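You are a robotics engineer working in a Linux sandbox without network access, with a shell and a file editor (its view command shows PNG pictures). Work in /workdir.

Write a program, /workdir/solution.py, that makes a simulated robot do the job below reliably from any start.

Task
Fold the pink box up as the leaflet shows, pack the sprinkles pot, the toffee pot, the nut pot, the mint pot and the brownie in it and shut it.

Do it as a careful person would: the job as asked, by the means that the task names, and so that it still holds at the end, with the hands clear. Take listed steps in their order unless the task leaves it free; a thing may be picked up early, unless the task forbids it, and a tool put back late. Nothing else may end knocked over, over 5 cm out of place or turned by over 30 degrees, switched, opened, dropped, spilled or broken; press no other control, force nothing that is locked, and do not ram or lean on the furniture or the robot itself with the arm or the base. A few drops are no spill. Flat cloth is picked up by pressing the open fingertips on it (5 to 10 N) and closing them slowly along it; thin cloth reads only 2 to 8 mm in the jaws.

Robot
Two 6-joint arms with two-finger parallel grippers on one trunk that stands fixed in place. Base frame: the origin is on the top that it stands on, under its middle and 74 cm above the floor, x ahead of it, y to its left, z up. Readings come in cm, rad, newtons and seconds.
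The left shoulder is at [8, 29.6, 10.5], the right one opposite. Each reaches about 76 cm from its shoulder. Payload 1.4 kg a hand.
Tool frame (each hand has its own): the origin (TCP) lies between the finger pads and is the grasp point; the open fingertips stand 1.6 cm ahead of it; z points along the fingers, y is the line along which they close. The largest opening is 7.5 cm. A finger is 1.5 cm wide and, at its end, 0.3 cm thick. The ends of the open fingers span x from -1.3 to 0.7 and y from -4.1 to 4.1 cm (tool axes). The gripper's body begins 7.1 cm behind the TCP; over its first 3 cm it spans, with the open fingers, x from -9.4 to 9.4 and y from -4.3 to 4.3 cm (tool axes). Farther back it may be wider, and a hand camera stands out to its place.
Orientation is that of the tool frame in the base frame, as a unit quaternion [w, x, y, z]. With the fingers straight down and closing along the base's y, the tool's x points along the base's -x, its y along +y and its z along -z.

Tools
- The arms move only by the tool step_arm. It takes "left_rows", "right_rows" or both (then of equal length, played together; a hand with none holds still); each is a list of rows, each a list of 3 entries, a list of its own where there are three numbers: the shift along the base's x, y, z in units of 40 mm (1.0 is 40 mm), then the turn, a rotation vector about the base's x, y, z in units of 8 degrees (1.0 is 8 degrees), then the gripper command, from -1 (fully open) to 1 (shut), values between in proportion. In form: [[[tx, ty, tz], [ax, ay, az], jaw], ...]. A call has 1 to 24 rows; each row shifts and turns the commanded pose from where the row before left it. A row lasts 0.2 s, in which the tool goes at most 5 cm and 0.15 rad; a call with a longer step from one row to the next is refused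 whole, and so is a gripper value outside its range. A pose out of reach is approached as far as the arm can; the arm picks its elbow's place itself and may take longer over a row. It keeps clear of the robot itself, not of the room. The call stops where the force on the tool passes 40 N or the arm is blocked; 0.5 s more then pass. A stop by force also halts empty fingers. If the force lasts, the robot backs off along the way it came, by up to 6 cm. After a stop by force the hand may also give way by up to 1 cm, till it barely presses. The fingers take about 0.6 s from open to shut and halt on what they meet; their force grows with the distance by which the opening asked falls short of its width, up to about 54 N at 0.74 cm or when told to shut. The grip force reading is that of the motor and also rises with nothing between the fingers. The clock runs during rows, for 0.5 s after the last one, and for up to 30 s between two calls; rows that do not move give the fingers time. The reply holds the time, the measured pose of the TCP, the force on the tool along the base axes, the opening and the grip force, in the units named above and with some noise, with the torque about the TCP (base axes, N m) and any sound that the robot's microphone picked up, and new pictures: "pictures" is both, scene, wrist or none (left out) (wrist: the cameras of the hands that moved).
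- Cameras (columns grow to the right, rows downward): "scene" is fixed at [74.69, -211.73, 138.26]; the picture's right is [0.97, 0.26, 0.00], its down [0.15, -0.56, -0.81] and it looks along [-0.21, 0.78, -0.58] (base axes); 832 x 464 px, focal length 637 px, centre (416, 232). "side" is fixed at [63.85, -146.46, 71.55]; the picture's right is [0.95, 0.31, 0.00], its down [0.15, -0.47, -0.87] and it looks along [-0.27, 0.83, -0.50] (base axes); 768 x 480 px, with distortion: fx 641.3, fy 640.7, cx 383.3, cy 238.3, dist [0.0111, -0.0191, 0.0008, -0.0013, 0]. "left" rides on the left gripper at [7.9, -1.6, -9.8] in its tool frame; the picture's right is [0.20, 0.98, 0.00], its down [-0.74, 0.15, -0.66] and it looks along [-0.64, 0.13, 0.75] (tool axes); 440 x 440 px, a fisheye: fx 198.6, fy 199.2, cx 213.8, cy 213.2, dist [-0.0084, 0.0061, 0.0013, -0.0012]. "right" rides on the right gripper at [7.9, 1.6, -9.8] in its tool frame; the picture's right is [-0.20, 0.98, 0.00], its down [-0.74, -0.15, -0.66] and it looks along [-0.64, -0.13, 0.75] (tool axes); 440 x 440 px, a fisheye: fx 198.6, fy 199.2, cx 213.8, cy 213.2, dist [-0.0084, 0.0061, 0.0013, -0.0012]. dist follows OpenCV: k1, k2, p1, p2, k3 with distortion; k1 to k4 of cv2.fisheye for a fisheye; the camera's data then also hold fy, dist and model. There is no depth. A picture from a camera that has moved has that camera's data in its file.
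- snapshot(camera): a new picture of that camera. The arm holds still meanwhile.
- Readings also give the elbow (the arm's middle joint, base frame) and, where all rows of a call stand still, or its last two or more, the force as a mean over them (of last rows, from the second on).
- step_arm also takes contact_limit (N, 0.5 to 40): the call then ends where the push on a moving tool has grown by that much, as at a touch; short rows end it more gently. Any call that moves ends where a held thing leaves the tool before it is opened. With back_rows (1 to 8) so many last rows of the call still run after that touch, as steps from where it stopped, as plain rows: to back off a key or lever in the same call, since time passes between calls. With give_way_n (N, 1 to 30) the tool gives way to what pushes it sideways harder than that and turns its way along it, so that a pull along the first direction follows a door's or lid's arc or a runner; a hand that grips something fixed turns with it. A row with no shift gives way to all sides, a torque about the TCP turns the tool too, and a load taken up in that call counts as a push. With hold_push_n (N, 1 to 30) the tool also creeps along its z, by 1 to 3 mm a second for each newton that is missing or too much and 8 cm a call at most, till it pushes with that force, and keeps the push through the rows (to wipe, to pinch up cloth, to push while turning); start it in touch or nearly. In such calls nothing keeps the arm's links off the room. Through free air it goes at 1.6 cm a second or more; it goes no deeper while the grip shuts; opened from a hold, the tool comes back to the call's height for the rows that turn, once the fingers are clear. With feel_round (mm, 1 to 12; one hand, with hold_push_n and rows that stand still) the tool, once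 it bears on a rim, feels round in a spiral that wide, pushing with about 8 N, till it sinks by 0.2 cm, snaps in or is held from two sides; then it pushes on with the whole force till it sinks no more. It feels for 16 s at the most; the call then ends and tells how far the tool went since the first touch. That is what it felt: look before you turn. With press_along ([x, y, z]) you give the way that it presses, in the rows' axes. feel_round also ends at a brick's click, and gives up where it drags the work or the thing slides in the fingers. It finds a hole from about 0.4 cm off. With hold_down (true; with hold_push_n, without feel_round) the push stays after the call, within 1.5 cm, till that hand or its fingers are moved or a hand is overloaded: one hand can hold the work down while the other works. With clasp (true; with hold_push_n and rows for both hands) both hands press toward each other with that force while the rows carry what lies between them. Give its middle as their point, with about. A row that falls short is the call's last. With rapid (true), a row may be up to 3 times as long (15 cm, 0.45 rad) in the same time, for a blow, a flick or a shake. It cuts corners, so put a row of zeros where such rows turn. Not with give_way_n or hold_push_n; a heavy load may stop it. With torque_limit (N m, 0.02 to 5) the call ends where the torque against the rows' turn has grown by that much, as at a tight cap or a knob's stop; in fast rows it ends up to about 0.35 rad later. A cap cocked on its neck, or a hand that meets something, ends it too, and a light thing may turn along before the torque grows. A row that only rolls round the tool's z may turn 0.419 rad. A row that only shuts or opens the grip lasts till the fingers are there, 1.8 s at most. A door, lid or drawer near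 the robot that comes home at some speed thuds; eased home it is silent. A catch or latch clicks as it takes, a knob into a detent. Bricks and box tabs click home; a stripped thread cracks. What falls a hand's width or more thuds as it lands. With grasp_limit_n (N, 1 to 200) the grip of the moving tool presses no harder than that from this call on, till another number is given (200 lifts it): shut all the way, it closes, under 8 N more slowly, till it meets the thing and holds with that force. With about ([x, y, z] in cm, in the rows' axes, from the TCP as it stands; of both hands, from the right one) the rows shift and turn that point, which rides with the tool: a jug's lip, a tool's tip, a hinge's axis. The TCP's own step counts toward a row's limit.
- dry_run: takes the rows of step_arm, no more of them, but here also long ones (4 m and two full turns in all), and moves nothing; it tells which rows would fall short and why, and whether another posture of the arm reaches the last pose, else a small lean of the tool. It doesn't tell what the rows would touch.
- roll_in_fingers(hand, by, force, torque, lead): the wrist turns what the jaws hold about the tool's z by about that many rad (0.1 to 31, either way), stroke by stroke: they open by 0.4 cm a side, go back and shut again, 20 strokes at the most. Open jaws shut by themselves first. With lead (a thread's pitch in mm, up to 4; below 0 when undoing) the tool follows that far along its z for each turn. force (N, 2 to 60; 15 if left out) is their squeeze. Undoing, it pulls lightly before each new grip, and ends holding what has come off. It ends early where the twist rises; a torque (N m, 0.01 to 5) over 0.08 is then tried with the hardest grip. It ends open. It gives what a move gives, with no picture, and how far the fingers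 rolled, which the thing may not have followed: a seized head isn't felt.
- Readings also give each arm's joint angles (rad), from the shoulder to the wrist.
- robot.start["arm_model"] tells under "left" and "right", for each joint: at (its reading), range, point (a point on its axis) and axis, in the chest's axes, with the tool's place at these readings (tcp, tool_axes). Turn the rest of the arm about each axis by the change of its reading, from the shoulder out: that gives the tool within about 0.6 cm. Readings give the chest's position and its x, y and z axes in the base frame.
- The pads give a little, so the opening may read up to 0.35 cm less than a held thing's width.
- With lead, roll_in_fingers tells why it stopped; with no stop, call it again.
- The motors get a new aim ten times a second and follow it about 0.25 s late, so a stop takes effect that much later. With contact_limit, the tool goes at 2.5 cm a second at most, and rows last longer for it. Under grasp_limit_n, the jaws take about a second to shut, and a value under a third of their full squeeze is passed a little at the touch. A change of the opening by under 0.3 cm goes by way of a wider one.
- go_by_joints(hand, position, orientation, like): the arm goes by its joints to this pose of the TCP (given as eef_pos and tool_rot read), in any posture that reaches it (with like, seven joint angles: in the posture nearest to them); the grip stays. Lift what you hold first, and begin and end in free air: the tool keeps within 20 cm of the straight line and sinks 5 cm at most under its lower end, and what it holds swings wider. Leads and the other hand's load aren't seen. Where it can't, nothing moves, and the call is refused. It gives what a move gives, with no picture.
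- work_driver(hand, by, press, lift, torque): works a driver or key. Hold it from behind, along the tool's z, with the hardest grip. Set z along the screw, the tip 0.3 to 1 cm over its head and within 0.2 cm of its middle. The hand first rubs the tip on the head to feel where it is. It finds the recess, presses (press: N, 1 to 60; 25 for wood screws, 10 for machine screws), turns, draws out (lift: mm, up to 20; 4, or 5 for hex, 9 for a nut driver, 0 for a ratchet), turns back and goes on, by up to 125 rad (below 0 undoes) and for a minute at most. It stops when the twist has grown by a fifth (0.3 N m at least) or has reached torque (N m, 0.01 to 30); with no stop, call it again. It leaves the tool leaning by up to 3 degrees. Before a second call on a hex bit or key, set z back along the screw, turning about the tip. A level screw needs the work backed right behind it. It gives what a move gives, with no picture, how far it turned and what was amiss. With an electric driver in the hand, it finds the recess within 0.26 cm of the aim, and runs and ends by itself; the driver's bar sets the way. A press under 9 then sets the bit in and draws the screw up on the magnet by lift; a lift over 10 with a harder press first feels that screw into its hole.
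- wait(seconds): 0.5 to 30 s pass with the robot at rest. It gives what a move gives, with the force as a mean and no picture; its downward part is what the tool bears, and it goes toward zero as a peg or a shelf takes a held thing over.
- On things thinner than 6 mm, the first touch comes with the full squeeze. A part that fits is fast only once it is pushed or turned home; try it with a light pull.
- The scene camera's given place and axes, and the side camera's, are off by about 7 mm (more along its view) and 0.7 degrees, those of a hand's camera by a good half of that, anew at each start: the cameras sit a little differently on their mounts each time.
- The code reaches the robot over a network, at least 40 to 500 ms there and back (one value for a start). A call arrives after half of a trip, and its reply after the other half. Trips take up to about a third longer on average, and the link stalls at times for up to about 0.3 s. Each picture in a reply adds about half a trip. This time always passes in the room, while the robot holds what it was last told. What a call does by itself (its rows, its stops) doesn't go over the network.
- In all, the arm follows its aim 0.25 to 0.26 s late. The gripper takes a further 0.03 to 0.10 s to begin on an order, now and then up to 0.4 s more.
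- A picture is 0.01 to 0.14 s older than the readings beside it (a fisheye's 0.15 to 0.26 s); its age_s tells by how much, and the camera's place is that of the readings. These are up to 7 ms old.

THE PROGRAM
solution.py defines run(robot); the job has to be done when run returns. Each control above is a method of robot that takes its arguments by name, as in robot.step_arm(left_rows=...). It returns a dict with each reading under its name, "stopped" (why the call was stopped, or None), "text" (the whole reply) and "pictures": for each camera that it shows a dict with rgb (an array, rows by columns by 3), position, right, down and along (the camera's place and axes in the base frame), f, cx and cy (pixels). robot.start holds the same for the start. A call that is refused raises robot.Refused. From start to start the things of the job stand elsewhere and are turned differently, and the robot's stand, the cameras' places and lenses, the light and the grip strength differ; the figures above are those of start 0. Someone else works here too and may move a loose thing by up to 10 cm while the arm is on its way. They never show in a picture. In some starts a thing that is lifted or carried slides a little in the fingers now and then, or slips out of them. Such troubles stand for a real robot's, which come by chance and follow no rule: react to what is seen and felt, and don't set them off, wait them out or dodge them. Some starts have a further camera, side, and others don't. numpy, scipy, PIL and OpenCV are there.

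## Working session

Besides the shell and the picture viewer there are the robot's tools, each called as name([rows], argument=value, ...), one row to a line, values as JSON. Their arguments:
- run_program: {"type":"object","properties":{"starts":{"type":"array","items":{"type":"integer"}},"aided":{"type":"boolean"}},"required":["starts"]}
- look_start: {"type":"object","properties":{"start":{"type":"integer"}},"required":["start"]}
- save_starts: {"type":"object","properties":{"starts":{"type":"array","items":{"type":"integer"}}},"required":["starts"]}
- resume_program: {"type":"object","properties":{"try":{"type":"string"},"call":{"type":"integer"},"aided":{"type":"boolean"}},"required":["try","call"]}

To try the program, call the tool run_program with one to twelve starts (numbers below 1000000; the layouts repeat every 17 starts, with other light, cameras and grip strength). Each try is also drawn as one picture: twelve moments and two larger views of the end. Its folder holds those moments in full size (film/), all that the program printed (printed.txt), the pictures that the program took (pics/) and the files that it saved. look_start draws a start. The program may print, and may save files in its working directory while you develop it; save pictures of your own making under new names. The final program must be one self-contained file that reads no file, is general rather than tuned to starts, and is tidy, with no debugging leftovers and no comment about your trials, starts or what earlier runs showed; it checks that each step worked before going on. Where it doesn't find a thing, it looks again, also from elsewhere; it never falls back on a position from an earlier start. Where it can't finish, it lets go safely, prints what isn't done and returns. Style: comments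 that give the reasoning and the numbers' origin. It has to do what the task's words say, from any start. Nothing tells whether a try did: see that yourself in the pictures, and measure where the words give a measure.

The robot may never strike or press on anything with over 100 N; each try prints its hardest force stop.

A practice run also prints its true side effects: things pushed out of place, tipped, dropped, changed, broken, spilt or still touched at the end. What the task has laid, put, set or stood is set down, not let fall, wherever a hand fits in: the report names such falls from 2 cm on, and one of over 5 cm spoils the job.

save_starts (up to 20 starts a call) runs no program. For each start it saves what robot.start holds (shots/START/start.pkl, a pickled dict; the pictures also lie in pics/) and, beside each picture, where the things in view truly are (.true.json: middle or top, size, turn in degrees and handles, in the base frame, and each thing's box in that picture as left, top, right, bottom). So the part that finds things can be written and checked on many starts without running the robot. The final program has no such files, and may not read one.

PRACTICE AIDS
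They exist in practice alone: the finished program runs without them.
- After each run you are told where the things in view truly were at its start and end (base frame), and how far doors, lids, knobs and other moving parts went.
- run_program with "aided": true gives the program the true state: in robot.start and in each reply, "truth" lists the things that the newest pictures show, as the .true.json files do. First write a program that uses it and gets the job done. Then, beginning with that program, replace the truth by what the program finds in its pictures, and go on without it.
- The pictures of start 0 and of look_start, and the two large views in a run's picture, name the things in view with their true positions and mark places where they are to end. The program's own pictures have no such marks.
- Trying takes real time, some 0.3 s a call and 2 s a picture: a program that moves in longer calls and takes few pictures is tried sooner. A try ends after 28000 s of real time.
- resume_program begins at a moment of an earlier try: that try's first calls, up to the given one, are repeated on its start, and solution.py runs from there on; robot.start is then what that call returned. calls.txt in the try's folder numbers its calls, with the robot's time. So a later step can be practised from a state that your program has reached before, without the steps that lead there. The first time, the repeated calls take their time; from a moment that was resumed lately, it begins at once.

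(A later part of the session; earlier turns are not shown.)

```bash
cd /workdir && cat src/25_find.py src/26_start.py src/27_things.py src/35_pick.py
```

```text
# ---------------------------------------------------------------- finding the blank
def pink_mask(view):
    """+1 on the card, -1 elsewhere, 0 where the hand hides the view. log(R B / G^2) is 0.35 on the card and -0.1 on wood, whatever the light."""
    return (np.where(view.rose > 0.12, 1, -1) * view.open).astype(np.float32)


def ground(centre, half, step, z=0.0):
    """A square grid of points at this height."""
    a = np.arange(-half, half + 1e-6, step)
    return np.stack(np.broadcast_arrays(centre[0] + a[:, None], centre[1] + a[None], z), -1)


def pink_middle(view):
    """The middle of the largest pink patch round the robot; the leaflet's drawings are far smaller than the blank."""
    P = ground((10, 0), 70, 1.0)
    n, _, stats, middles = cv2.connectedComponentsWithStats((sample(pink_mask(view), view.project(P)) > 0).astype(np.uint8))
    if n < 2 or stats[1:, 4].max() < 200: return None
    col, row = middles[1 + np.argmax(stats[1:, 4])]
    return P[round(row), round(col)]


def pink_places(views, angles, box, cm, degrees):
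    """The places round this one where the card's faces cover the most pink, the best first."""
    xy = ground((0, 8), 28, 2.0)[..., :2].reshape(-1, 2); k = panel_at(xy); xy, k = xy[k >= 0], k[k >= 0]
    Rs, ts = placements(angles); faces = np.einsum('nij,nj->ni', Rs[k][:, :, :2], xy) + ts[k]
    middle = faces.mean(0) * [1, 1, 0]; shifts = ground(box[0] + box[1] @ middle, cm, 1.5).reshape(-1, 3)
    masks, found = [pink_mask(v) for v in views], []
    for turn in np.arange(-degrees, degrees, 5.0):
        B = rot(Z, turn) @ box[1]; P = shifts[:, None] + (faces - middle) @ B.T
        score = sum((sample(m, v.project(P)) * ((P - v.p) @ v.R[:, 2] > 0)).sum(1) for v, m in zip(views, masks))
        found.append((score.max(), turn, (shifts[score.argmax()] - B @ middle, B)))
    found.sort(key=lambda f: -f[0]); kept = []
    for f in found:
        if all(abs(wrap(f[1] - other[1])) > 12 for other in kept): kept.append(f)
    return [f[2] for f in kept[:3]]


def overhead(h, radius, toward, z, tilt=0.0, lean=0.0, roll=0.0):
    """A picture with the TCP so far from the shoulder at this bearing."""
    out = heading(toward); p = SHOULDER * [1, 1, 0] + radius * out + z * Z
    h.travel(*hover(p, rot(out, lean) @ upright(p, tilt, roll), 4.5), 7.5, over=4.5, grasp_limit_n=200)
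    return h.view()


# Radius, bearing from the blank's front, height, tilt, lean and roll: each joint stands differently in some of them.
ROUND = ((26, 0, 14, 8, 0, 0), (29, 0, 18, 25, 0, 0), (34, 0, 8, 20, 0, 0), (27, 15, 7, 10, -25, 0), (29, 0, 8, 5, 0, 70),
         (28, -20, 7, 25, 25, 0), (29, 0, 7, 10, 0, -60), (21, 0, 6, -10, 0, 0))

def find_blank(robot):
    """Find the blank in the scene camera's picture, then in the hand's; it is also the pattern that the arm is calibrated on."""
    scene = robot.start['pictures']['scene']; middle = pink_middle(View(scene))
    h = Hand(robot, 'right' if middle[1] < 0 else 'left'); far = View(h.picture(scene))
    h.other = Hand(robot, 'left' if h.name == 'right' else 'right'); h.other.other = h
    h.put(pink_places([far], {}, (h.M @ middle - 8 * Y, np.eye(3)), 12, 180)[0])
    toward = float(np.clip(bearing(h.at(0, -6, 0) - SHOULDER), -45, 15))
    views = [overhead(h, r, toward + b, *rest) for r, b, *rest in ROUND[:2]]
    h.learn_mount(views)
    for v in views: h.place(v)
    h.put(pink_places(views + [far], {}, h.box(), 9, 180)[0]); h.study(views, (1, 0))
    for r, b, *rest in ROUND[2:]:
        views.append(overhead(h, r, toward + b, *rest)); locate(h, views[-1:], (0, 0))
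    h.learn_mount(views)
    # On the scale from blue to yellow the card is as grey as paper, so it tells the picture's colour cast.
    h.grey = np.median(np.concatenate([v.yellow[pink_mask(v) > 0] for v in views]))
    return h

# ---------------------------------------------------------------- finding the things to pack
HEIGHT, SIZE = {'pot': 2.7, 'brownie': 2.4}, {'pot': 4.6, 'brownie': 5.0}


class Thing:
    def __init__(s, kind, p, turn=0.0, score=0.0):
        s.kind, s.p, s.turn, s.score = kind, p * [1, 1, 0], turn, score

    def __repr__(s): return f'{s.kind}({.707*(s.p[0]-s.p[1]):.1f},{.707*(s.p[0]+s.p[1]):.1f},{s.turn:.0f}|{s.score:.2f})'


def outline(kind):
    """Points on the rim of a thing's white part, with their normals: a pot's round lid, or the 4.7 x 1.7 cm band on the brownie."""
    if kind == 'pot':
        normals = np.array([heading(a) for a in range(0, 360, 20)])
        return 2.3 * normals, normals
    rim = [((u, 0.85 * k, 0), k * Y) for u in (-1.8, -0.6, 0.6, 1.8) for k in (-1, 1)]
    rim += [((2.35 * k, v, 0), k * X) for v in (-0.3, 0.3) for k in (-1, 1)]
    return np.array([r[0] for r in rim]), np.array([r[1] for r in rim])


def likeness(h, views, kind, centre, half, step, turns, blur):
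    """For each turn, and each place of a grid: how much of that rim is whiter within than without (1: all of it)."""
    pad = int(4.5 / step); P = ground(centre, half + pad * step, step, HEIGHT[kind]); n = len(P) - 2 * pad
    total, weight = np.zeros((2, len(turns), n, n), np.float32); rim, normals = outline(kind)
    def shifted(points): return [np.s_[i:i + n, j:j + n] for i, j, _ in pad + np.round(points / step).astype(int)]
    def square(cm): return np.ones((int(cm / 2 / step) * 2 + 1,) * 2)
    for v in views:
        uv, d = v.project(P), P - v.p
        # A view counts by its pixels per cm, and no more from 5 on.
        sharp = np.clip(v.f[0] * -d[..., 2] / np.sum(d * d, -1) / 5, 0, 1) ** 2
        seen = (sample(v.open, uv) * sharp * (d @ v.R[:, 2] > 0)).astype(np.float32)
        r, g, b = np.moveaxis(np.log(sample(cv2.GaussianBlur(v.rgb.astype(np.float32), (0, 0), 0.6), uv) + 8), 2, 0)
        # Wood is poor in blue, and the card's pink is taken off. Closing over 0.7 cm wipes out the print.
        pink = np.maximum(r + b - 2 * g - 0.12, 0)
        white, red = [cv2.morphologyEx(a, cv2.MORPH_CLOSE, square(0.7)) for a in (b - 2 * pink, r)]
        # Unlike the leaflet's drawings, a thing has mostly wood or card round it, and the brownie has dark sides.
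        wood = ((r + g - 2 * b > h.grey + 0.15) | (pink > 0.05)).astype(np.float32)
        likely = np.minimum(1, sum(wood[a] for a in shifted(4.3 * outline('pot')[1])) / 9)
        if kind == 'brownie': likely *= np.clip(red - cv2.erode(np.where(seen > 0, red, 9), square(7)), 0, 1)[pad:-pad, pad:-pad]
        for k, turn in enumerate(turns):
            for pair in zip(rim - blur * normals, rim + blur * normals):
                a, b = shifted(pair @ rot(Z, turn).T); w = np.minimum(seen[a], seen[b])
                total[k] += w * likely * np.tanh((white[a] - white[b]) / 0.2); weight[k] += w
    P = P[pad:-pad, pad:-pad]
    off_the_feet = np.min([np.hypot(P[..., 0] - x, P[..., 1] - y) for x, y in ((0, 0), (6, 30), (6, -30))], 0) > 9
    return total / (weight + 0.04 * len(rim)) * off_the_feet * (h.off_leaflet(P * [1, 1, 0]) > 1.5), P


def spot(h, views, centre, half, most, least=0.72):
    """The things within so many cm of a place, the likeliest first; most: how many of each kind there may be."""
    turns = {'pot': np.array([0]), 'brownie': np.arange(0, 180, 15)}; most = dict(most); found = []
    maps = {kind: likeness(h, views, kind, centre, half, 0.3, turns[kind], 0.5) for kind in most}
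    while any(most.values()):
        kind = max((k for k in most if most[k]), key=lambda k: maps[k][0].max()); score, P = maps[kind]
        if score.max() < least: break
        k, i, j = np.unravel_index(score.argmax(), score.shape)
        near = turns[kind][k] + np.arange(-12, 13, 4 if kind == 'brownie' else 30)
        fine, Q = likeness(h, views, kind, P[i, j], 0.7, 0.07, near, 0.25); w = np.maximum(fine - fine.max() + 0.03, 0)
        found.append(Thing(kind, np.einsum('kij,ijc->c', w, Q) / w.sum(), w.sum((1, 2)) @ near / w.sum(), score.max())); most[kind] -= 1
        for other, _ in maps.values(): other[:, np.linalg.norm(P - P[i, j], axis=-1) < 4] = 0
    return found


def find_leaflet(h, views):
    """Lay the leaflet's foot and the lower part of its ends where paper borders on wood. It is 42 cm wide."""
    def on_board(along, up): return along, 0.5 * up, up
    us, ends = np.linspace(-20, 20, 15), [(k, z) for k in (-1, 1) for z in (1, 2, 3, 4, 5)]
    within = [on_board(u, z) for u in us for z in (0.5, 1.2)] + [on_board(20.2 * k, z) for k, z in ends]
    without = [(u, -d, 0) for u in us for d in (0.5, 1.5)] + [on_board(21.6 * k, z) for k, z in ends]
    paper = [(np.where((v.yellow < h.grey + 0.18) & (v.rose < 0.12), 1, -1) * v.open).astype(np.float32) for v in views]
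    foot, axes, _ = h.leaflet; sign = np.repeat([1, -1], len(within)); found = []
    feet = foot + np.array([(a, b, 0) for a in np.arange(-14, 14, 0.7) for b in np.arange(-2, 14, 0.7)]) @ axes.T
    for turn in range(-12, 13, 2):
        P = feet[:, None] + np.array(within + without) @ (rot(Z, turn) @ axes).T
        score = sum((sample(m, v.project(P)) * ((P - v.p) @ v.R[:, 2] > 0)) @ sign for v, m in zip(views, paper))
        found.append((score.max(), feet[score.argmax()], rot(Z, turn) @ axes))
    score, foot, axes = max(found, key=lambda f: f[0]); print('   leaflet', round(score), foot @ table(1, 0), foot @ table(0, 1), bearing(axes[:, 0]))
    if score > len(within): h.leaflet = foot, axes, 21.3


def bare(h, views, p, things):
    """Whether some view shows wood all over the room that a thing and the open jaws take here."""
    P = ground(p, 4.5, 0.5).reshape(-1, 3); P = P[np.linalg.norm(P - p, axis=1) < 4.6]; wood = np.zeros(len(P), bool)
    for v in views:
        uv = v.project(P); seen = (sample(v.open, uv) > 0.99) & ((P - v.p) @ v.R[:, 2] > 0)
        wood |= seen & ((sample(v.yellow, uv) > h.grey + 0.18) | (sample(v.rose, uv) > 0.15))
    for t in things: wood |= np.linalg.norm(P - t.p, axis=1) < 6
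    return wood.all()

# ---------------------------------------------------------------- moving the things
KIT = {'pot': 4, 'brownie': 1}
# Radius, bearing, height and tilt of the views that cover the table.
SURVEY = ((42, -40, 14, 28), (44, -20, 14, 30), (36, -2, 14, 26), (27, 30, 14, 20), (31, 70, 14, 24))
SQUEEZE = {'pot': 12, 'brownie': 8}


def aside(p):
    """Whether this place is in one of the two patches, left and right of the leaflet, that the box never sweeps."""
    s, n = p @ table(1, 0), p @ table(0, 1)
    return s < 17 and n > 17.5 or s > 65.5 and n > 11 or s > 77.5 and n > 5.5


def survey(h, views=()):
    """All five things, and the views that show them. If one is missing, the hand looks from other places too."""
    views = list(views)
    for aside_by, higher in ((0, 0), (-11, 3), (9, 6)):
        views += [overhead(h, r, b + aside_by, z + higher, tilt) for r, b, z, tilt in SURVEY]
        if h.leaflet[2] > 25: find_leaflet(h, views)
        things = spot(h, views, (35, -30), 56, KIT); print('   survey', things)
        if len(things) == 5: return things, views
    raise GiveUp('not all five things are to be seen')


def jaws(camera, pitch):
    """Fingers down and the camera toward this bearing; then the tips swung away from it."""
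    return rot(np.cross(Z, heading(camera)), pitch) @ frame(-Z, heading(camera))


def holding(h, thing, R):
    """The TCP's place when the pads, 1.1 cm from their tips, lie just under the thing's top."""
    return thing.p + Z * (floor_at(h, thing.p) + HEIGHT[thing.kind] - 0.65) - 0.5 * R[:, 2]


def off_thing(P, thing):
    """How far points are from a thing, beside it or over it."""
    d = (P - thing.p) @ rot(Z, thing.turn)
    beside = np.hypot(d[:, 0], d[:, 1]) if thing.kind == 'pot' else np.abs(d[:, :2]).max(1)
    return np.maximum(beside - SIZE[thing.kind] / 2, d[:, 2] - HEIGHT[thing.kind] - CARD)


def best_jaws(h, thing, pitch, gap, obstacles, liked=0):
    """The way to stand the jaws round a thing that leaves the most room (1: enough), and that room."""
    home = bearing(SHOULDER - thing.p)
    rolls = range(-100, 101, 10) if thing.kind == 'pot' else wrap(thing.turn - home, 90) + np.array([-90, 0, 90])
    points = np.vstack([FINGERS + np.sign(FINGERS * Y) * gap / 2, BODY])
    def room(roll):
        R = jaws(home + roll, pitch); p = holding(h, thing, R); P = p + points @ R.T
        free = min([h.off_leaflet(P).min() / 3, h.off_other(p, R) / 4, (p + BODY @ R.T)[:, 2].min()] + [off(P).min() for off in obstacles])
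        # With the elbow nearly straight, the wrist's friction swings the tips by a centimetre.
        stretched = max(0, FOREARM_BEND + 0.65 - joints(p + 2 * Z, R)[0][2])
        free = min(free, h.off_leaflet(p + SKIN @ R.T).min() / 1.5)
        return min(1, free / 0.8, margin(p, R) / 0.1, margin(p + 2.5 * Z, R) / 0.1) - stretched - (0.003 if liked else 0.001) * abs(roll - liked) - 0.004 * abs(pitch - 15), R
    return max(map(room, rolls), key=lambda r: r[0])


def refind(h, thing, things):
    """Look at a thing from close by; someone may have moved it, or its neighbours. Returns whether it is in the picture."""
    found = spot(h, [h.view()], thing.p, 13, KIT); left = list(things); print('   refind', thing, found)
    # A doubtful find may confirm a thing where it was, but not move it.
    def apart(pair): return (np.linalg.norm(pair[0].p - pair[1].p) + 99 * (pair[0].kind != pair[1].kind)) * (1 if pair[1].score > 0.85 else 6)
    while found and left:
        old, new = min(((a, b) for a in left for b in found), key=apart)
        if apart((old, new)) > 16: break
        old.__dict__.update(new.__dict__); left.remove(old); found.remove(new)
    return thing not in left


def floor_at(h, p):
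    c, B = h.box(); return CARD if np.abs(B.T @ (p - c)).max() < 9 else 0.0


def move_thing(h, thing, things, choose, failures, over=5.5):
    """Pick a thing up and set it down at the place (and turn, or None) that choose gives; after a failure, with the jaws turned otherwise."""
    obstacles = [lambda P, o=o: off_thing(P, o) for o in things if o is not thing] + [h.off_card()]
    # The robot keeps the hand about 6 cm from the axis of its mast.
    obstacles.append(lambda P: np.hypot(P[:, 0], P[:, 1]) - 6)
    def plan():
        goal, turn = choose(); there = Thing('pot' if turn is None else thing.kind, goal, turn or 0.0)
        ways = [(best_jaws(h, thing, pitch, wide, obstacles, (0, 0, 60, -60)[failures % 4]), best_jaws(h, there, pitch, SIZE[thing.kind] + 1, obstacles))
                for pitch in range(0, 55, 5)]
        (a, R), (b, Q) = max(ways, key=lambda w: min(w[0][0], w[1][0]) + 0.1 * (w[0][0] + w[1][0])); print('   room', round(a, 2), round(b, 2))
        return R, Q, goal
    for _ in range(4):
        wide, was = SIZE[thing.kind] + (1.7 if floor_at(h, thing.p) else 2.2), thing.p
        R = plan()[0]; h.travel(*hover(holding(h, thing, R), R, 7.5), 7.5, over=over, grasp_limit_n=200)
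        if not refind(h, thing, things): raise Stopped(f'a {thing.kind} is not where it was')
        if np.linalg.norm(thing.p - was) < 1.5: break
    R, Q, goal = plan(); p = holding(h, thing, R)
    h.go(*hover(p, R, 6.5 if floor_at(h, thing.p) else 4.4), wide)
    h.descend(p, R, (2.2, 0.9, 0), wide)
    h.grip(SQUEEZE[thing.kind])
    if abs(h.opening - SIZE[thing.kind]) > 0.9: raise Stopped(f'the jaws have missed a {thing.kind}')
    high = (h.pose()[0] - p)[2]
    # Where something has got under it, it goes back to where it stood.
    for place, Q in ((goal, Q), (thing.p, R)):
        thing.p, thing.turn, R = place, thing.turn + bearing(Q[:, 0]) - bearing(R[:, 0]), Q; p = holding(h, thing, Q) + high * Z
        h.travel(*hover(p, Q, over), over=over, clear=5); h.descend(p, Q, (over - 2.2, 2.2, 0.9, 0))
        if h.pose()[0][2] < p[2] + 1.2: break
    held = abs(h.opening - SIZE[thing.kind]) < 0.9
    h.go(None, None, SIZE[thing.kind] + 1, rest=1, grasp_limit_n=200, trimmed=True); h.go(*hover(p, Q, over - 1.5), speed=2, trimmed=True)
    if thing.p is not goal or not held: raise Stopped(f'a {thing.kind} has not got to its place')


def park(h):
    """Clear the table where the box is going to be worked."""
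    things, views = survey(h)
    def radius(p): return np.linalg.norm((p - SHOULDER)[:2])
    spots = [table(s, n) for s in np.arange(2, 86, 1.2) for n in np.arange(6, 26, 1.2)]
    spots = [p for p in spots if radius(p) < 62 and all(aside(p + table(*d)) for d in ((0.8, -0.8), (-0.8, -0.8))) and h.off_leaflet(p) > 5.5]
    spots = [p for p in spots if bare(h, views, p, things)]; print('   spots', len(spots))
    def nearest_spot():
        # The open jaws need 1.8 cm between two things, and more at the brownie's corners.
        def crowded(p): return max([0] + [(6.4 if o.kind == thing.kind else 7.4) - np.linalg.norm(p - o.p) for o in things if o is not thing])
        if not spots or min(map(crowded, spots)) > 1: raise GiveUp('there is no room to set the things aside')
        return min(spots, key=lambda p: radius(p) + 0.4 * np.linalg.norm(p - thing.p) + 40 * crowded(p)), None
    failures = 0
    while failures < 6:
        todo = sorted((t for t in things if not aside(t.p)), key=lambda t: radius(t.p))
        if not todo: return things
        thing = todo[0]
        if not attempt(h, move_thing, thing, things, nearest_spot, failures): things, failures = survey(h)[0], failures + 1
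    raise GiveUp('the things cannot be set aside')
```

```bash
cd /workdir && cat src/40_lid.py src/50_job.py dev/hooks.py dev/common.py dev/mock.py
```

```text
# ---------------------------------------------------------------- the lid
FAR = place(78, -11, 48)


def tilt_back(box, degrees):
    """Steps that stand the tray up on its back wall by so much, and put it down again."""
    # With the crease off the table only the lid's end bears on it, and the pads can hold the small torque.
    up = [tipped(box, 9.15, -a) for a in np.linspace(0, degrees, 10)]
    up = [(c + min(1.2, 0.4 * k) * Z, B) for k, (c, B) in enumerate(up)]
    return [up[1:], up[-2::-1]]


def fold_edge(h, name):
    """Clamp a wing or the flap while the lid stands off the table, take the lid down and fold it over."""
    at, axis = axis_of(name); out = np.cross(Z, axis); flat = dict(back=0, lid=0)
    first, tops = (max(40, h.angles['back'] + h.angles['lid'] + 20), (124,)) if name == 'flap' else (32, (140, 130, 120))
    def pose(grip, a): return h.on('lid', *astride(name, *grip, a, a, CARD), **flat)
    def path(top, *grip):
        crease = at + grip[0] * axis
        lift = h.on('lid', crease, np.eye(3))[0] - h.at(crease)
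        q, Q = pose(grip, first); normal = h.dir(rot(axis, first) @ Z)
        edge = h.on(name, crease + WIDTH[name[:4]] * out - CARD / 2 * Z, Q)[0]
        start = q + lift; start = start + normal * ((edge - start) @ normal - 0.6 + gap / 2) + 0.3 * Q[:, 2]
        return [(start - 4 * Q[:, 2], Q), (start, Q), (q + lift, Q)] + [pose(grip, a) for a in np.linspace(first + 25, top, 8)]
    gap = 4.5; spots = (0, 3, -3) if name == 'flap' else (24 * axis[1], 22 * axis[1], 26 * axis[1])
    grips = [(top, along, pitch, cam) for top in tops for along in spots for pitch in (0, 15, -15, 25, -25, 33, -33, 40, -40) for cam in (1, -1)]
    others = h.card([n for n in ('flap', 'wingL', 'wingR') if n != name], **flat)
    grip = grips[best(h, [path(*g) for g in grips], others)]; top = grip[0]; print('plan', grip)
    before, start, shut, *way = path(*grip)
    h.travel(*before, gap, over=9, grasp_limit_n=200); h.settle(before[0] + before[1][:, 2], before[1], within=0.2)
    h.go(*start, speed=1.5, trimmed=True)
    h.move([((start[0] + shut[0]) / 2, start[1], 2.2), (*shut, 0)], speed=0.5, rest=2, grasp_limit_n=40, trimmed=True)
    h.move([(*w, 0) for w in way], turn=6, trimmed=True); PEEK(h)
    h.move([(*w, 0) for w in way[-2:0:-1]], turn=6, trimmed=True)
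    h.go(None, None, 3, grasp_limit_n=200, trimmed=True); h.withdraw(6, 4)


# ---------------------------------------------------------------- packing
# The brownie stands in the middle, corners toward the walls; round it each pot is over 1 cm from it and from the wings' and the flap's way.
SEATS = {'brownie': ((0, 0.7),), 'pot': ((3.9, -4.0), (-3.9, -4.0), (3.9, 5.2), (-3.9, 5.2))}


def in_box(h, thing):
    c, B = h.box(); return (B.T @ (thing.p - c))[:2]


def seated(h, thing):
    return min(np.linalg.norm(in_box(h, thing) - seat) for seat in SEATS[thing.kind]) < 2.3


def out_of_the_way(h, thing):
    """The flap swings in to y = -7.3 and the wings to x = 7.6; a pot is 2.3 cm in radius."""
    x, y = in_box(h, thing); return seated(h, thing) and abs(x) < 5.1 and y > -4.8


def take_stock(h):
    """Where the five things are: in the box, or else on the table."""
    views = look(h, 0, 12); things = spot(h, views, h.at(0, 0, 0), 9, KIT); print('   stock', [(t.kind, in_box(h, t), round(t.score, 2)) for t in things])
    return things if len(things) == 5 else survey(h, views)[0]


def pack(h, things, fine):
    """Set the things on their seats, till a look into the box shows all of them fine there."""
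    def seat():
        free = [h.at(x, y, 0) for x, y in SEATS[thing.kind]]
        # The seat with the most room round it; of free ones, the first.
        goal = max(free, key=lambda p: min([6.5] + [np.linalg.norm(p - o.p) for o in things if o is not thing and o.kind == 'pot']))
        return goal, bearing(h.dir(1, 1, 0)) if thing.kind == 'brownie' else None
    for failures in range(6):
        for thing in sorted((t for t in things if not fine(h, t)), key=lambda t: (t.kind == 'pot', np.linalg.norm(in_box(h, t)))):
            if not attempt(h, move_thing, thing, things, seat, failures, 9.5): break
        things = take_stock(h)
        if all(fine(h, t) for t in things): return things
    raise GiveUp('the things cannot all be packed')


# ---------------------------------------------------------------- shutting the lid
CLOSE = place(47.3, -3.5, 33)


def behind_lid(g, up, off=0.0):
    """The shut fingers against the outside of the lid, which stands at this angle to the table. At first its end rests on their back."""
    lid = max(min(10, (up - 18) / 3), up - 90)
    reach, pitch = np.interp(up, (12, 30, 90, 120, 170), (14.8, 14.2, 10, 9, 9.5)), np.interp(up, (30, 55, 130, 170), (33, 22, 22, 38))
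    point, A = g.on('lid', (np.interp(up, (30, 90), (-5.5, -3)), 14.28 + reach, -off), np.eye(3), back=up - lid, lid=lid)
    ahead = rot(Z, np.interp(up, (50, 120), (-20, -8))) @ outward(point)
    R = frame(rot(np.cross(Z, ahead), pitch) @ ahead, -Z) @ rot(Z, 90)
    rim = (FINGERS - TIP * Z) @ R.T @ A
    return point - rim[rim[:, 1] + reach < 17.3, 2].max() * A[:, 2] - TIP * R[:, 2], R, 0


def astride_front(h, depth, gap, lean):
    """The jaws astride the front wall, the inner finger's tip so far below its top; with a gap to spare, they stand evenly round it."""
    t = math.radians(lean); spare = max(0, gap * math.cos(t) - 0.97 - depth * math.tan(t))
    return across(h, -8.33 + depth * math.tan(t) + spare / 2, 5.45 - depth, gap, lean, pitch=24)


def shut(h):
    g = h.other; call_helper(g, h, 3, 12); start = g.angles['back'] + g.angles['lid']
    p, R, _ = behind_lid(g, start, 0.5); g.travel(p - 4 * R[:, 2], R, 0, grasp_limit_n=200)
    h.study([glance(h, -2, -11, 11, 60)], (0.5, 1))
    q, Q, gap = astride_front(h, 2.2, 3.2, 0); h.travel(q + 5 * Z, Q, gap, grasp_limit_n=200); h.descend(q, Q, (3.2, 1.5, 0))
    h.go(None, None, 0, rest=2, grasp_limit_n=35, trimmed=True); PEEK(h)
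    q, Q = h.pose(); c, B = h.box(); h.put((c + B[:, 1] * ((q - c) @ B[:, 1] + 8.81), B))
    g.read(h.reply); g.settle(p - 3 * R[:, 2], R, within=0.2); g.go(p, R, speed=1.2, trimmed=True)
    g.move([behind_lid(g, up) for up in (*np.linspace(start, 40, 5), *range(50, 111, 10), 118)], speed=1.2, turn=4, trimmed=True); PEEK(h)
    h.read(g.reply); h.go(None, None, 1.5, grasp_limit_n=200, trimmed=True)
    h.track([astride_front(h, *w) for w in ((1.0, 1.5, 0), (0.7, 1.5, 12), (0.5, 1.5, 22), (0.5, 1.5, 26))], speed=0.6, turn=4); PEEK(h)
    g.read(h.reply); g.press([behind_lid(g, up) for up in (130, 140)], speed=1.2, turn=4)
    g.track([behind_lid(g, up) for up in (150, 155, 160, 165, 170, 173)], speed=0.6); PEEK(h)
    h.read(g.reply); h.withdraw(5, 2)
    g.track([behind_lid(g, up) for up in (177, 180, 183, 186)], speed=0.6); PEEK(h)
    p, R = g.pose(); g.go(p + 1.5 * Z, R, speed=0.3); g.go(p + 5 * Z, R, speed=1)
    g.draw_in()

# ---------------------------------------------------------------- the job
def get_clear(h):
    """Let go, and lift both hands off whatever they touch."""
    for hand in (h.other, h):
        hand.read(hand.reply)
        if lowest(*hand.pose()) < 9:
            hand.go(*hand.pose(), min(7.5, hand.opening + 1.3), rest=1, grasp_limit_n=200, may_stop=True)
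            # Along the fingers, unless the other arm is in the way.
            if hand.withdraw(3, 7, may_stop=True): hand.withdraw(0, 7, may_stop=True)
    if np.linalg.norm((h.other.pose()[0] - SHOULDER)[:2]) > 32: h.other.draw_in()


def attempt(h, step, *more, **options):
    """Whether a step ran to its end. If not, the hands are clear again."""
    try:
        step(h, *more, **options)
        return True
    except Stopped as why:
        print(f'FAILED {step.__name__} was stopped: {why}'); PEEK(h); get_clear(h)
        return False


def work(h, name, step, good, least, y, z=11.0, moved=(1.0, 2.0), **unsure):
    """Do a step (function and arguments) and look, till this crease rests at a good angle. Less than the least will not do."""
    for _ in range(3):
        if h.angles[name] > good: return
        attempt(h, *step); look(h, y, z, moved, **unsure)
    if h.angles[name] < least: raise GiveUp(f'the crease {name} rests at only {h.angles[name]:.0f} degrees')


def bring(h, goal, via=None, y=-2, **options):
    """Slide the box to this place."""
    for _ in range(4):
        if stands(h, goal): return
        attempt(h, carry, between(h.box(), via, 3) + between(via, goal) if via else between(h.box(), goal), **options); via = None
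        look(h, y, 11.5, (1.5, 3), **{wall: (h.angles[wall],) for wall in ('sideL', 'sideR') if h.angles['inner'] < 45})
    if not stands(h, goal, 4): raise GiveUp('the box cannot be moved')


def side_walls(h):
    look(h, -4, 9)
    # The ear that lies about 36 cm from the shoulder is the easier to reach; it is the handle that takes the blank to its place.
    def trouble(ear): return abs(np.linalg.norm((ear - SHOULDER)[:2]) - 36) + 2 * max(0, 13 - h.off_leaflet(ear))
    first = min((-1, 1), key=lambda side: trouble(h.at(side * 11, -12, 0)))
    for side in (first, -first):
        wall, ear = 'side' + 'LR'[side > 0], 'earF' + 'LR'[side > 0]
        for _ in range(8):
            if h.angles[wall] > 15: break
            if h.angles[ear] > 15:
                attempt(h, lift_side, side, h.box() if stands(h, WALLS) else WALLS)
                look(h, -4, 9, **{wall: (26, 10, 0), ear: (h.angles[ear],)})
            else:
                attempt(h, pinch_ear, side); unsure = {ear: (20, 5, 35)}
                if not locate(h, [glance(h, side * 6, -9, 9, over=6)], (1, 2), **unsure): look(h, -4, 9, **unsure)
        if h.angles[wall] < 15: raise GiveUp('a side wall cannot be lifted')
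    for side, n in ((-1, 'L'), (1, 'R')):
        work(h, 'side' + n, (fold_side, side), 64, 58, -2, **{'side' + n: (80, 50, 25), 'earF' + n: (-2, 15), 'earB' + n: (-2,)})


def ears(h):
    names = {'ear' + 'FB'[end > 0] + 'LR'[side > 0]: (side, end) for end in (1, -1) for side in (-1, 1)}
    def fold_ears(h):
        hold_down(h.other, h, 2, 28)
        for ear, (side, end) in names.items():
            for _ in range(2):
                if h.angles[ear] > 78: break
                fold_ear(h, side, end, 178); wall = 'side' + ear[-1]
                look(h, end * 2 - 4, **{ear: (95, 60, 30, 0), wall: (h.angles[wall],)})
        let_go(h.other)
    for _ in range(3):
        bring(h, EARS)
        if not attempt(h, fold_ears): look(h, -4, moved=(1.5, 3), **{ear: (h.angles[ear], 95, 50) for ear in names})
        if min(h.angles[ear] for ear in names) > 72: return
    raise GiveUp('an ear does not stay folded in')


def tilt_front(h):
    to = place(52, -2, 37)
    carry(h, between(h.box(), to, 3), [tipped(to, -9.15, a) for a in (10, 20, 30, 46)], [tipped(to, -9.15, a) for a in (30, 15, 0)], spots=(-5.5,), depth=3.5)


def roll(h):
    g = h.other; call_helper(g, h, 6, 8); hold = SideHold(g)
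    h.study([glance(h, -2, -13, 13, 60, over=11)], (0.5, 1), sideR=(70,))
    square_side(h, -1)
    roll_front(h, hold)
    h.expect(1.5, front=90, top=85, inner=95, sideL=89, sideR=89, earFL=90, earFR=90)
    if not seat_tabs(h): raise Stopped('the tabs do not click home')
    g.withdraw(4, 5, 4); g.draw_in()
    h.expect(0.3, front=89.5, top=89, inner=91, sideL=89.5, sideR=89.5, earFL=90, earFR=90)


def front_wall(h):
    work(h, 'front', (tilt_front,), 9, 6, -4, 11, (1.5, 4), sideL=(72,), sideR=(72,), front=(15, 0))
    bring(h, FRONT, y=-6); SAVE('roll', h, h.other)
    if not attempt(h, roll): raise GiveUp('the front wall cannot be rolled over')
    look(h, -2, moved=(1.5, 3))


def tilt_lid(h):
    via = place(68, -8, 45); way = between(h.box(), FAR) if stands(h, FAR, 6) else between(h.box(), via) + between(via, FAR)
    carry(h, way, *tilt_back(FAR, 67), spots=(-3, -1, -5), depth=3.3)


def lid_edges(h):
    bring(h, EARS)
    work(h, 'back', (tilt_lid,), 12, 9, 20, 15, (1.5, 3), back=(18, 30, 0), lid=(0,)); SAVE('far', h, h.other)
    # The flap is finished first, since the hand that flattens it would meet an upright wing.
    for names in (['flap'], ['wingL', 'wingR']):
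        for name in names:
            if not stands(h, FAR, 4): bring(h, FAR, y=18)
            work(h, name, (fold_edge, name), 45, 40, 24, 14, **{name: (64, 30, 0)}, back=(15,), lid=(0,))
        for name in names:
            spots = ((0, 0), (3, 0), (-3, 0)) if name == 'flap' else ((0, 23), (0, 26))
            work(h, name, (flatten, name, spots, 8), 85, 78, 24, 14, **{name: (90, 70)}, back=(15,))


def shut_lid(h):
    bring(h, CLOSE, place(74, -3, 42), 2, spots=(0.6,))
    things = take_stock(h)
    if not all(out_of_the_way(h, t) for t in things): pack(h, things, out_of_the_way)
    SAVE('close', h, h.other, things=[])
    attempt(h, shut)
    look(h, 0, 13, (1.5, 3), lid=(90, 50), back=(87,))
    if h.angles['back'] + h.angles['lid'] < 170: raise GiveUp('the lid does not stay shut')


def whole_job(h):
    things = park(h); SAVE('parked', h, h.other, things=things)
    side_walls(h); SAVE('sides', h, h.other)
    ears(h); SAVE('ears', h, h.other)
    front_wall(h); SAVE('tray', h, h.other)
    lid_edges(h); SAVE('edges', h, h.other)
    h.other.draw_in(15); look(h, 0, 12); pack(h, things, seated); SAVE('packed', h, h.other, things=[])
    shut_lid(h)
    print('DONE')

# ======== development hooks
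import pickle, sys, os, time
np.set_printoptions(precision=2,suppress=True,linewidth=200)
import builtins
def print(*a,**k):
    if 'MOCK' in globals(): builtins.print(*a,**k)
    else:
        with open('log.txt','a') as f: builtins.print(*a,file=f,**k)
class Counted:
    def __init__(s,robot,n=0): s.robot=robot; s.n=n; s.start=robot.start; s.Refused=robot.Refused; s.truth={}; s.note(robot.start)
    def note(s,r):
        s.fresh=[t['name'] for t in r.get('truth') or []]
        for t in r.get('truth') or []: s.truth[t['name']]=t
    def __getattr__(s,k):
        f=getattr(s.robot,k)
        def g(**kw):
            s.n+=1; r=f(**kw); s.note(r); return r
        return g
def where():
    f=sys._getframe(2)
    while f.f_code.co_name in ('move','go','trim','fit','look','travel','settle','glance','draw_in','track','withdraw','press','descend'): f=f.f_back
    return f'{f.f_code.co_name}:{f.f_lineno}'
def CHECK(h,steps):
    if steps:
        c=min((h.off_other(p,R),k) for k,(p,R,g) in enumerate(steps))
        if c[0]<3: print('   !! other arm',round(c[0],1),'row',c[1],'of',len(steps),h.name,where())
    m=[margin(p,R) for p,R,g in steps]
    if m and min(m)<0.02: i=int(np.argmin(m)); print('   !! margin',round(min(m),2),'row',i,'of',len(m),where(),joints(*steps[i][:2])[0],np.round(m[max(0,i-4):i+4],2),steps[i][0])
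    worst=(99,)
    for k,(p,R,g) in enumerate(steps):
        H=np.vstack([HULL,[(4+a,b,-16.6) for a in(-4,4) for b in (-4,4)],[(x,y,-8) for x in (-9.4,-6,-3) for y in (-4.3,0,4.3)]]); H[H[:,2]>0,1]*=((g or h.opening)/2+.3)/4.3
        d=h.off_leaflet(H@R.T+p); P=(H@R.T+p)@h.M; i=d.argmin(); worst=min(worst,(round(d[i],1),k,str(H[i]),round(P[i]@table(1,0)),round(P[i]@table(0,1)),round(P[i,2])))
    if worst[0]<1.5: print('   !! leaflet',*worst,'of',len(steps),h.name,where())
    if THINGS and steps and not where().startswith('move_thing'):
        def near(p,R,g):
            H=np.vstack([FINGERS[::6]+np.sign(FINGERS[::6]*Y)*(g or 0)/2,[(x,y,z) for x in np.linspace(-9.4,2,7) for y in (-4.3,0,4.3) for z in (-7.1,-10)],[(x,1.6,-9.5) for x in (5,7,10)],[(4+a,b,z) for a in(-4,0,4) for b in (-4,0,4) for z in (-12,-16.6,-20)]])@R.T+p
            return min(off_thing(H@h.M,t).min() for t in THINGS)
        c=min(near(*q) for q in steps)
        if c<1.2: print('   !! thing',round(c,1),h.name,where())
    def low(p,R,g):
        H=HULL.copy(); k=H[:,2]>0; H[k,1]*=(g/2+.3)/4.3; return p[2]+(H@R[2]).min()
    if steps and min(low(*q) for q in steps)<-2.8: print('   !! low',round(min(low(*q) for q in steps),2),where())
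LOG=[]
def SHOW(h):
    LOG.append((h.cmd,h.read_p,h.read_R,h.force,h.M[1,1]*h.M@np.array(h.reply[h.name+'_torque']),h.reply['stopped']))
    if type(h.robot.robot).__name__!='Mock': pickle.dump(LOG,open('moves.pkl','wb'))
    r=h.reply; p,R=h.pose(); a,A=h.aim(); c,B=h.box()
    extra=[l[:150] for l in r['text'].split('\n') if l and not l.startswith(('left_','right_','chest','clock','stop','picture')) and 'allow a turn' not in l]
    print(f"#{h.robot.n}{h.name[0]} {where():15s} t={r['clock']:.0f} box{B.T@(p-c)} err{B.T@(p-a)} r{np.degrees(B.T@log(R@A.T)).round(1)} F{(B.T@h.force).round(0)} o={h.opening}/{h.gap:.2f} g={r[h.name+'_grip_force']} {(r['stopped'] or '')[:110]}",extra or '')
SHORT={'left side':'sideL','right side':'sideR','left front ear':'earFL','right front ear':'earFR','left back ear':'earBL','right back ear':'earBR','front wall':'front','wall top':'top','inner wall':'inner','back wall':'back','lid':'lid','lid flap':'flap','left lid wing':'wingL','right lid wing':'wingR'}
def TRUTH(h):
    if not hasattr(h.robot,'fresh'): return ''
    out=[]
    for n in h.robot.fresh:
        t=h.robot.truth[n]
        if 'moves' in t and abs(t['now'])>1.4: out.append(f"{SHORT.get(n[9:],n)}={t['now']:.0f}")
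        elif n=='pink box': out.append(f"BOX{t['centre']} {t['yaw']:.0f} tilt{t['tilt']}".replace(', ',','))
    return ' '.join(sorted(out))
def draw_fit(view,f,k=2):
    im=cv2.resize(view.rgb[...,::-1],None,fx=k,fy=k,interpolation=cv2.INTER_CUBIC).copy()
    if f:
        e=edge_points(view,f['R'],f['p'],f['angles']); hit=set(f['e']['k'][f['hit']])
        for uv,i in zip(e['uv'],e['k']):
            cv2.circle(im,tuple(np.round((uv+.5)*k*16-8).astype(int)),14,(0,255,0) if i in hit else (0,0,255),-1,cv2.LINE_AA,4)
    return im
def FIT(h,views,fits,free):
    sd=dict(zip(CREASES,np.degrees(np.sqrt(np.diag(h.P)[FOLDS])))); A=h.angles
    print(f"#{h.robot.n}    fit {h.name[0]}",' '.join(f"{f['hit'][f['plain']].sum()}/{f['plain'].sum()}+{f['hit'][~f['plain']].sum()}/{(~f['plain']).sum()}" if f else 'none' for f in fits),f"A={agreement(fits):.1f} box{h.x[BOX][:2].round(1)} {math.degrees(h.x[17]):.1f}",' '.join(f"{n}={A[n]:.0f}~{sd[n]:.1f}" for n in free),'| T:',TRUTH(h))
    if type(h.robot.robot).__name__!='Mock': cv2.imwrite(f'fit{h.robot.n:03d}.jpg',np.hstack([draw_fit(v,f,1.4) for v,f in zip(views,fits)]))
THINGS=[]
def SAVE(tag,*hands,things=None):
    if things is not None: THINGS[:]=things
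    d=[{k:v for k,v in h.__dict__.items() if k not in('robot','reply','other')} for h in hands]; robot=hands[0].robot
    more={'things':[(t.kind,t.p,t.turn,t.score) for t in THINGS]}
    if type(robot.robot).__name__!='Mock': pickle.dump((robot.n,d,more),open(f'state_{tag}.pkl','wb'))
    print(f'=== saved {tag} at call {robot.n}')
def LOAD(robot,path):
    n,d,more=pickle.loads(bytes.fromhex(STATES[path])); robot=Counted(robot,n)
    if isinstance(d,dict): d=[d]
    THINGS[:]=[Thing(*t) for t in more.get('things',[])]
    hands=[Hand(robot,d[0]['name']),Hand(robot,'left' if d[0]['name']=='right' else 'right')]
    for h,e in zip(hands,d):
        if 'angles' in e:
            h.x[:18]=e.pop('x'); h.P[:18,:18]=e.pop('P'); h.expect(0.1,**e.pop('angles'))
        h.__dict__.update(e)
    hands[0].other,hands[1].other=hands[1],hands[0]
    return hands
def BEGIN(robot):
    robot=Counted(robot); t=robot.truth['pink box']; h=Hand(robot,'right' if t['centre'][1]<0 else 'left')
    m=h.M[1,1]; h.x[BOX]=t['centre'][0],m*t['centre'][1],math.radians(t['yaw'] if m>0 else 180-t['yaw']); return h
def PEEK(h,cam='side'):
    if cam not in h.robot.start['pictures']: cam='scene'
    r=h.robot.snapshot(camera=cam); print(f'#{h.robot.n}    peek',TRUTH(h))
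def TIPS(h,w):
    p,R=h.pose(); c,B=h.box()
    def tips(p,R,g): return np.array([B.T@(p+REACH*R[:,2]+k*g/2*R[:,1]-c) for k in(-1,1)])
    T=tips(p,R,h.opening); print('      tips',*T.round(1),'off',*(T-tips(*w)).round(1))
def TRY(h,f,*a,**k):
    try: return f(h,*a,**k)
    except Stopped as e:
        print('FAILED',f.__name__,a,str(e)[:100]); PEEK(h); h.go(None,None,5,grasp_limit_n=200,may_stop=True); h.withdraw(3,5,may_stop=True)
def down(h,pitch=0,lean=0,roll=0):
    """fingers down, camera toward the lid; pitch: tips away from the lid; lean: tips toward box +x"""
    return rot(h.dir(0,-1,0),lean)@rot(h.dir(-1,0,0),pitch)@frame(-Z,h.dir(Y))@rot(Z,roll)
def calibrate(h):
    views=[]
    for x,y,z,pi,le,ro in [(0,0,12,5,0,0),(0,-12,8,20,0,0),(6,0,6,10,25,0),(0,-8,7,5,0,70),(-8,-2,5,25,-25,0),(0,-8,6,10,0,-60),(0,4,5,-10,0,0),(0,-4,18,30,0,0)]:
        h.go(h.at(x,y,z),down(h,pi,le,ro),rest=0)
        v=h.view(); views.append(v)
        if len(views)==1: h.learn_mount(views)
        h.study([v],(0,0))
    h.learn_mount(views)
def run(robot):
    try: job(robot)
    except (Stopped,GiveUp) as e:
        import traceback; builtins.print('ABORT',repr(e)[:200]); print('ABORT',repr(e)[:200],[f'{f.name}:{f.lineno}' for f in traceback.extract_tb(e.__traceback__)][1:])
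import sys,copy; sys.path.insert(0,'dev'); sys.path.insert(0,'.')
import numpy as np, cam
from scipy.spatial.transform import Rotation as Rot
import io,contextlib,solution
class Mock:
    mock=1
    class Refused(Exception): pass
    def __init__(s,n,box=None):
        s.start=cam.start(n); s.start['truth']=list(cam.truth(n).values()); s.r=dict(s.start); s.r['text']=''; s.r['stopped']=None
        if box:
            for t in s.start['truth']:
                if t['name']=='pink box': t['centre']=[box[0],box[1],0.2]; t['yaw']=box[2]
    def step_arm(s,**kw):
        s.r=dict(s.r); s.lim=kw.get('grasp_limit_n',getattr(s,'lim',200))
        for h in ('left','right'):
            for t,a,j in kw.get(h+'_rows') or []:
                assert np.linalg.norm(t)*4<=5 and np.linalg.norm(a)*8<=8.59,(t,a)
                s.r[h+'_eef_pos']=list(np.array(s.r[h+'_eef_pos'])+4*np.array(t))
                q=s.r[h+'_tool_rot']; q=(Rot.from_rotvec(np.radians(a)*8)*Rot.from_quat([q[1],q[2],q[3],q[0]])).as_quat()
                s.r[h+'_tool_rot']=[q[3],q[0],q[1],q[2]]; s.r[h+'_opening']=max(0.25,round((1-j)*3.75,2)); s.r[h+'_grip_force']=40*(j==1)
                if j==1 and s.lim in (8,12): s.r[h+'_opening']=4.7
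        return s.r
    def snapshot(s,**kw): return s.r
    def wait(s,**kw): return s.r
    def go_by_joints(s,**kw): return s.r
def study(s,views,moved=None,**unsure):
    s.expect(**{n:g[0] for n,g in unsure.items()}); return [dict(hit=np.ones(300,bool),plain=np.ones(300,bool),score=300) for v in views]
solution.Hand.study=study; solution.Hand.learn_mount=lambda s,v:None
solution.MOCK=1
THINGS=[solution.Thing('pot' if n.endswith('pot') else n,np.array(t['centre']),t['yaw'],1) for n,t in cam.truth(int(sys.argv[1])).items() if n.endswith(' pot') or n=='brownie']
LEAF={0:(34.5,22.8,-47),4:(26.3,21.4,-39),5:(28.2,24.9,-47),6:(40.1,24.2,-47),9:(42.2,17.2,-37),12:(38,23.5,-45),16:(33.8,21.4,-49),3:(38,23.5,-41)}
def fl(h,views):
    a,b,y=LEAF.get(int(sys.argv[1])%17,(36,22,-45)); h.leaflet=solution.table(a,b),solution.rot(solution.Z,y),21.3
solution.find_leaflet=fl; solution.bare=lambda h,v,p,t:p@solution.table(0,1)<20 or p@solution.table(1,0)<20
solution.spot=lambda h,views,c,half,most,**k:[t if half>20 or half==9 else copy.copy(t) for t in THINGS if np.abs(t.p[:2]-np.array(c)[:2]).max()<half+2*(half==9)]
solution.pink_places=lambda views,a,box,cm,deg:[(np.array([*T['centre'][:2],0]),solution.rot(solution.Z,T['yaw']))] if not a else [box]
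T=cam.truth(int(sys.argv[1]))['pink box']
L0=solution.LOAD
def LOAD(robot,path):
    hands=L0(robot,path); r=robot.r
    for h in hands:
        r[h.name+'_eef_pos']=list(h.M@h.cmd[0]); q=Rot.from_matrix(h.M@h.cmd[1]@h.M).as_quat(); r[h.name+'_tool_rot']=[q[3],*q[:3]]
    for h in hands: h.read(r)
    THINGS[:]=solution.THINGS
    return hands
solution.LOAD=LOAD
C0=solution.carry
def carry(h,*a,**k):
    c,B=h.box(); C0(h,*a,**k); d,D=h.box()
    for t in THINGS:
        if np.abs(B.T@(t.p-c)).max()<9: t.p=d+D@B.T@(t.p-c)
solution.carry=carry; solution.seat_tabs0=solution.seat_tabs
solution.seat_tabs=lambda h:solution.seat_tabs0(h) or True
f=io.StringIO()
try:
    with contextlib.redirect_stdout(f): solution.run(Mock(int(sys.argv[1]),list(map(float,sys.argv[2:])) or None))
finally:
    for l in f.getvalue().split('\n'):
        if '!!' in l or 'ABORT' in l or l.startswith(('plan','   room','FAILED','DONE','===')): print(l)
print('mock done')
```

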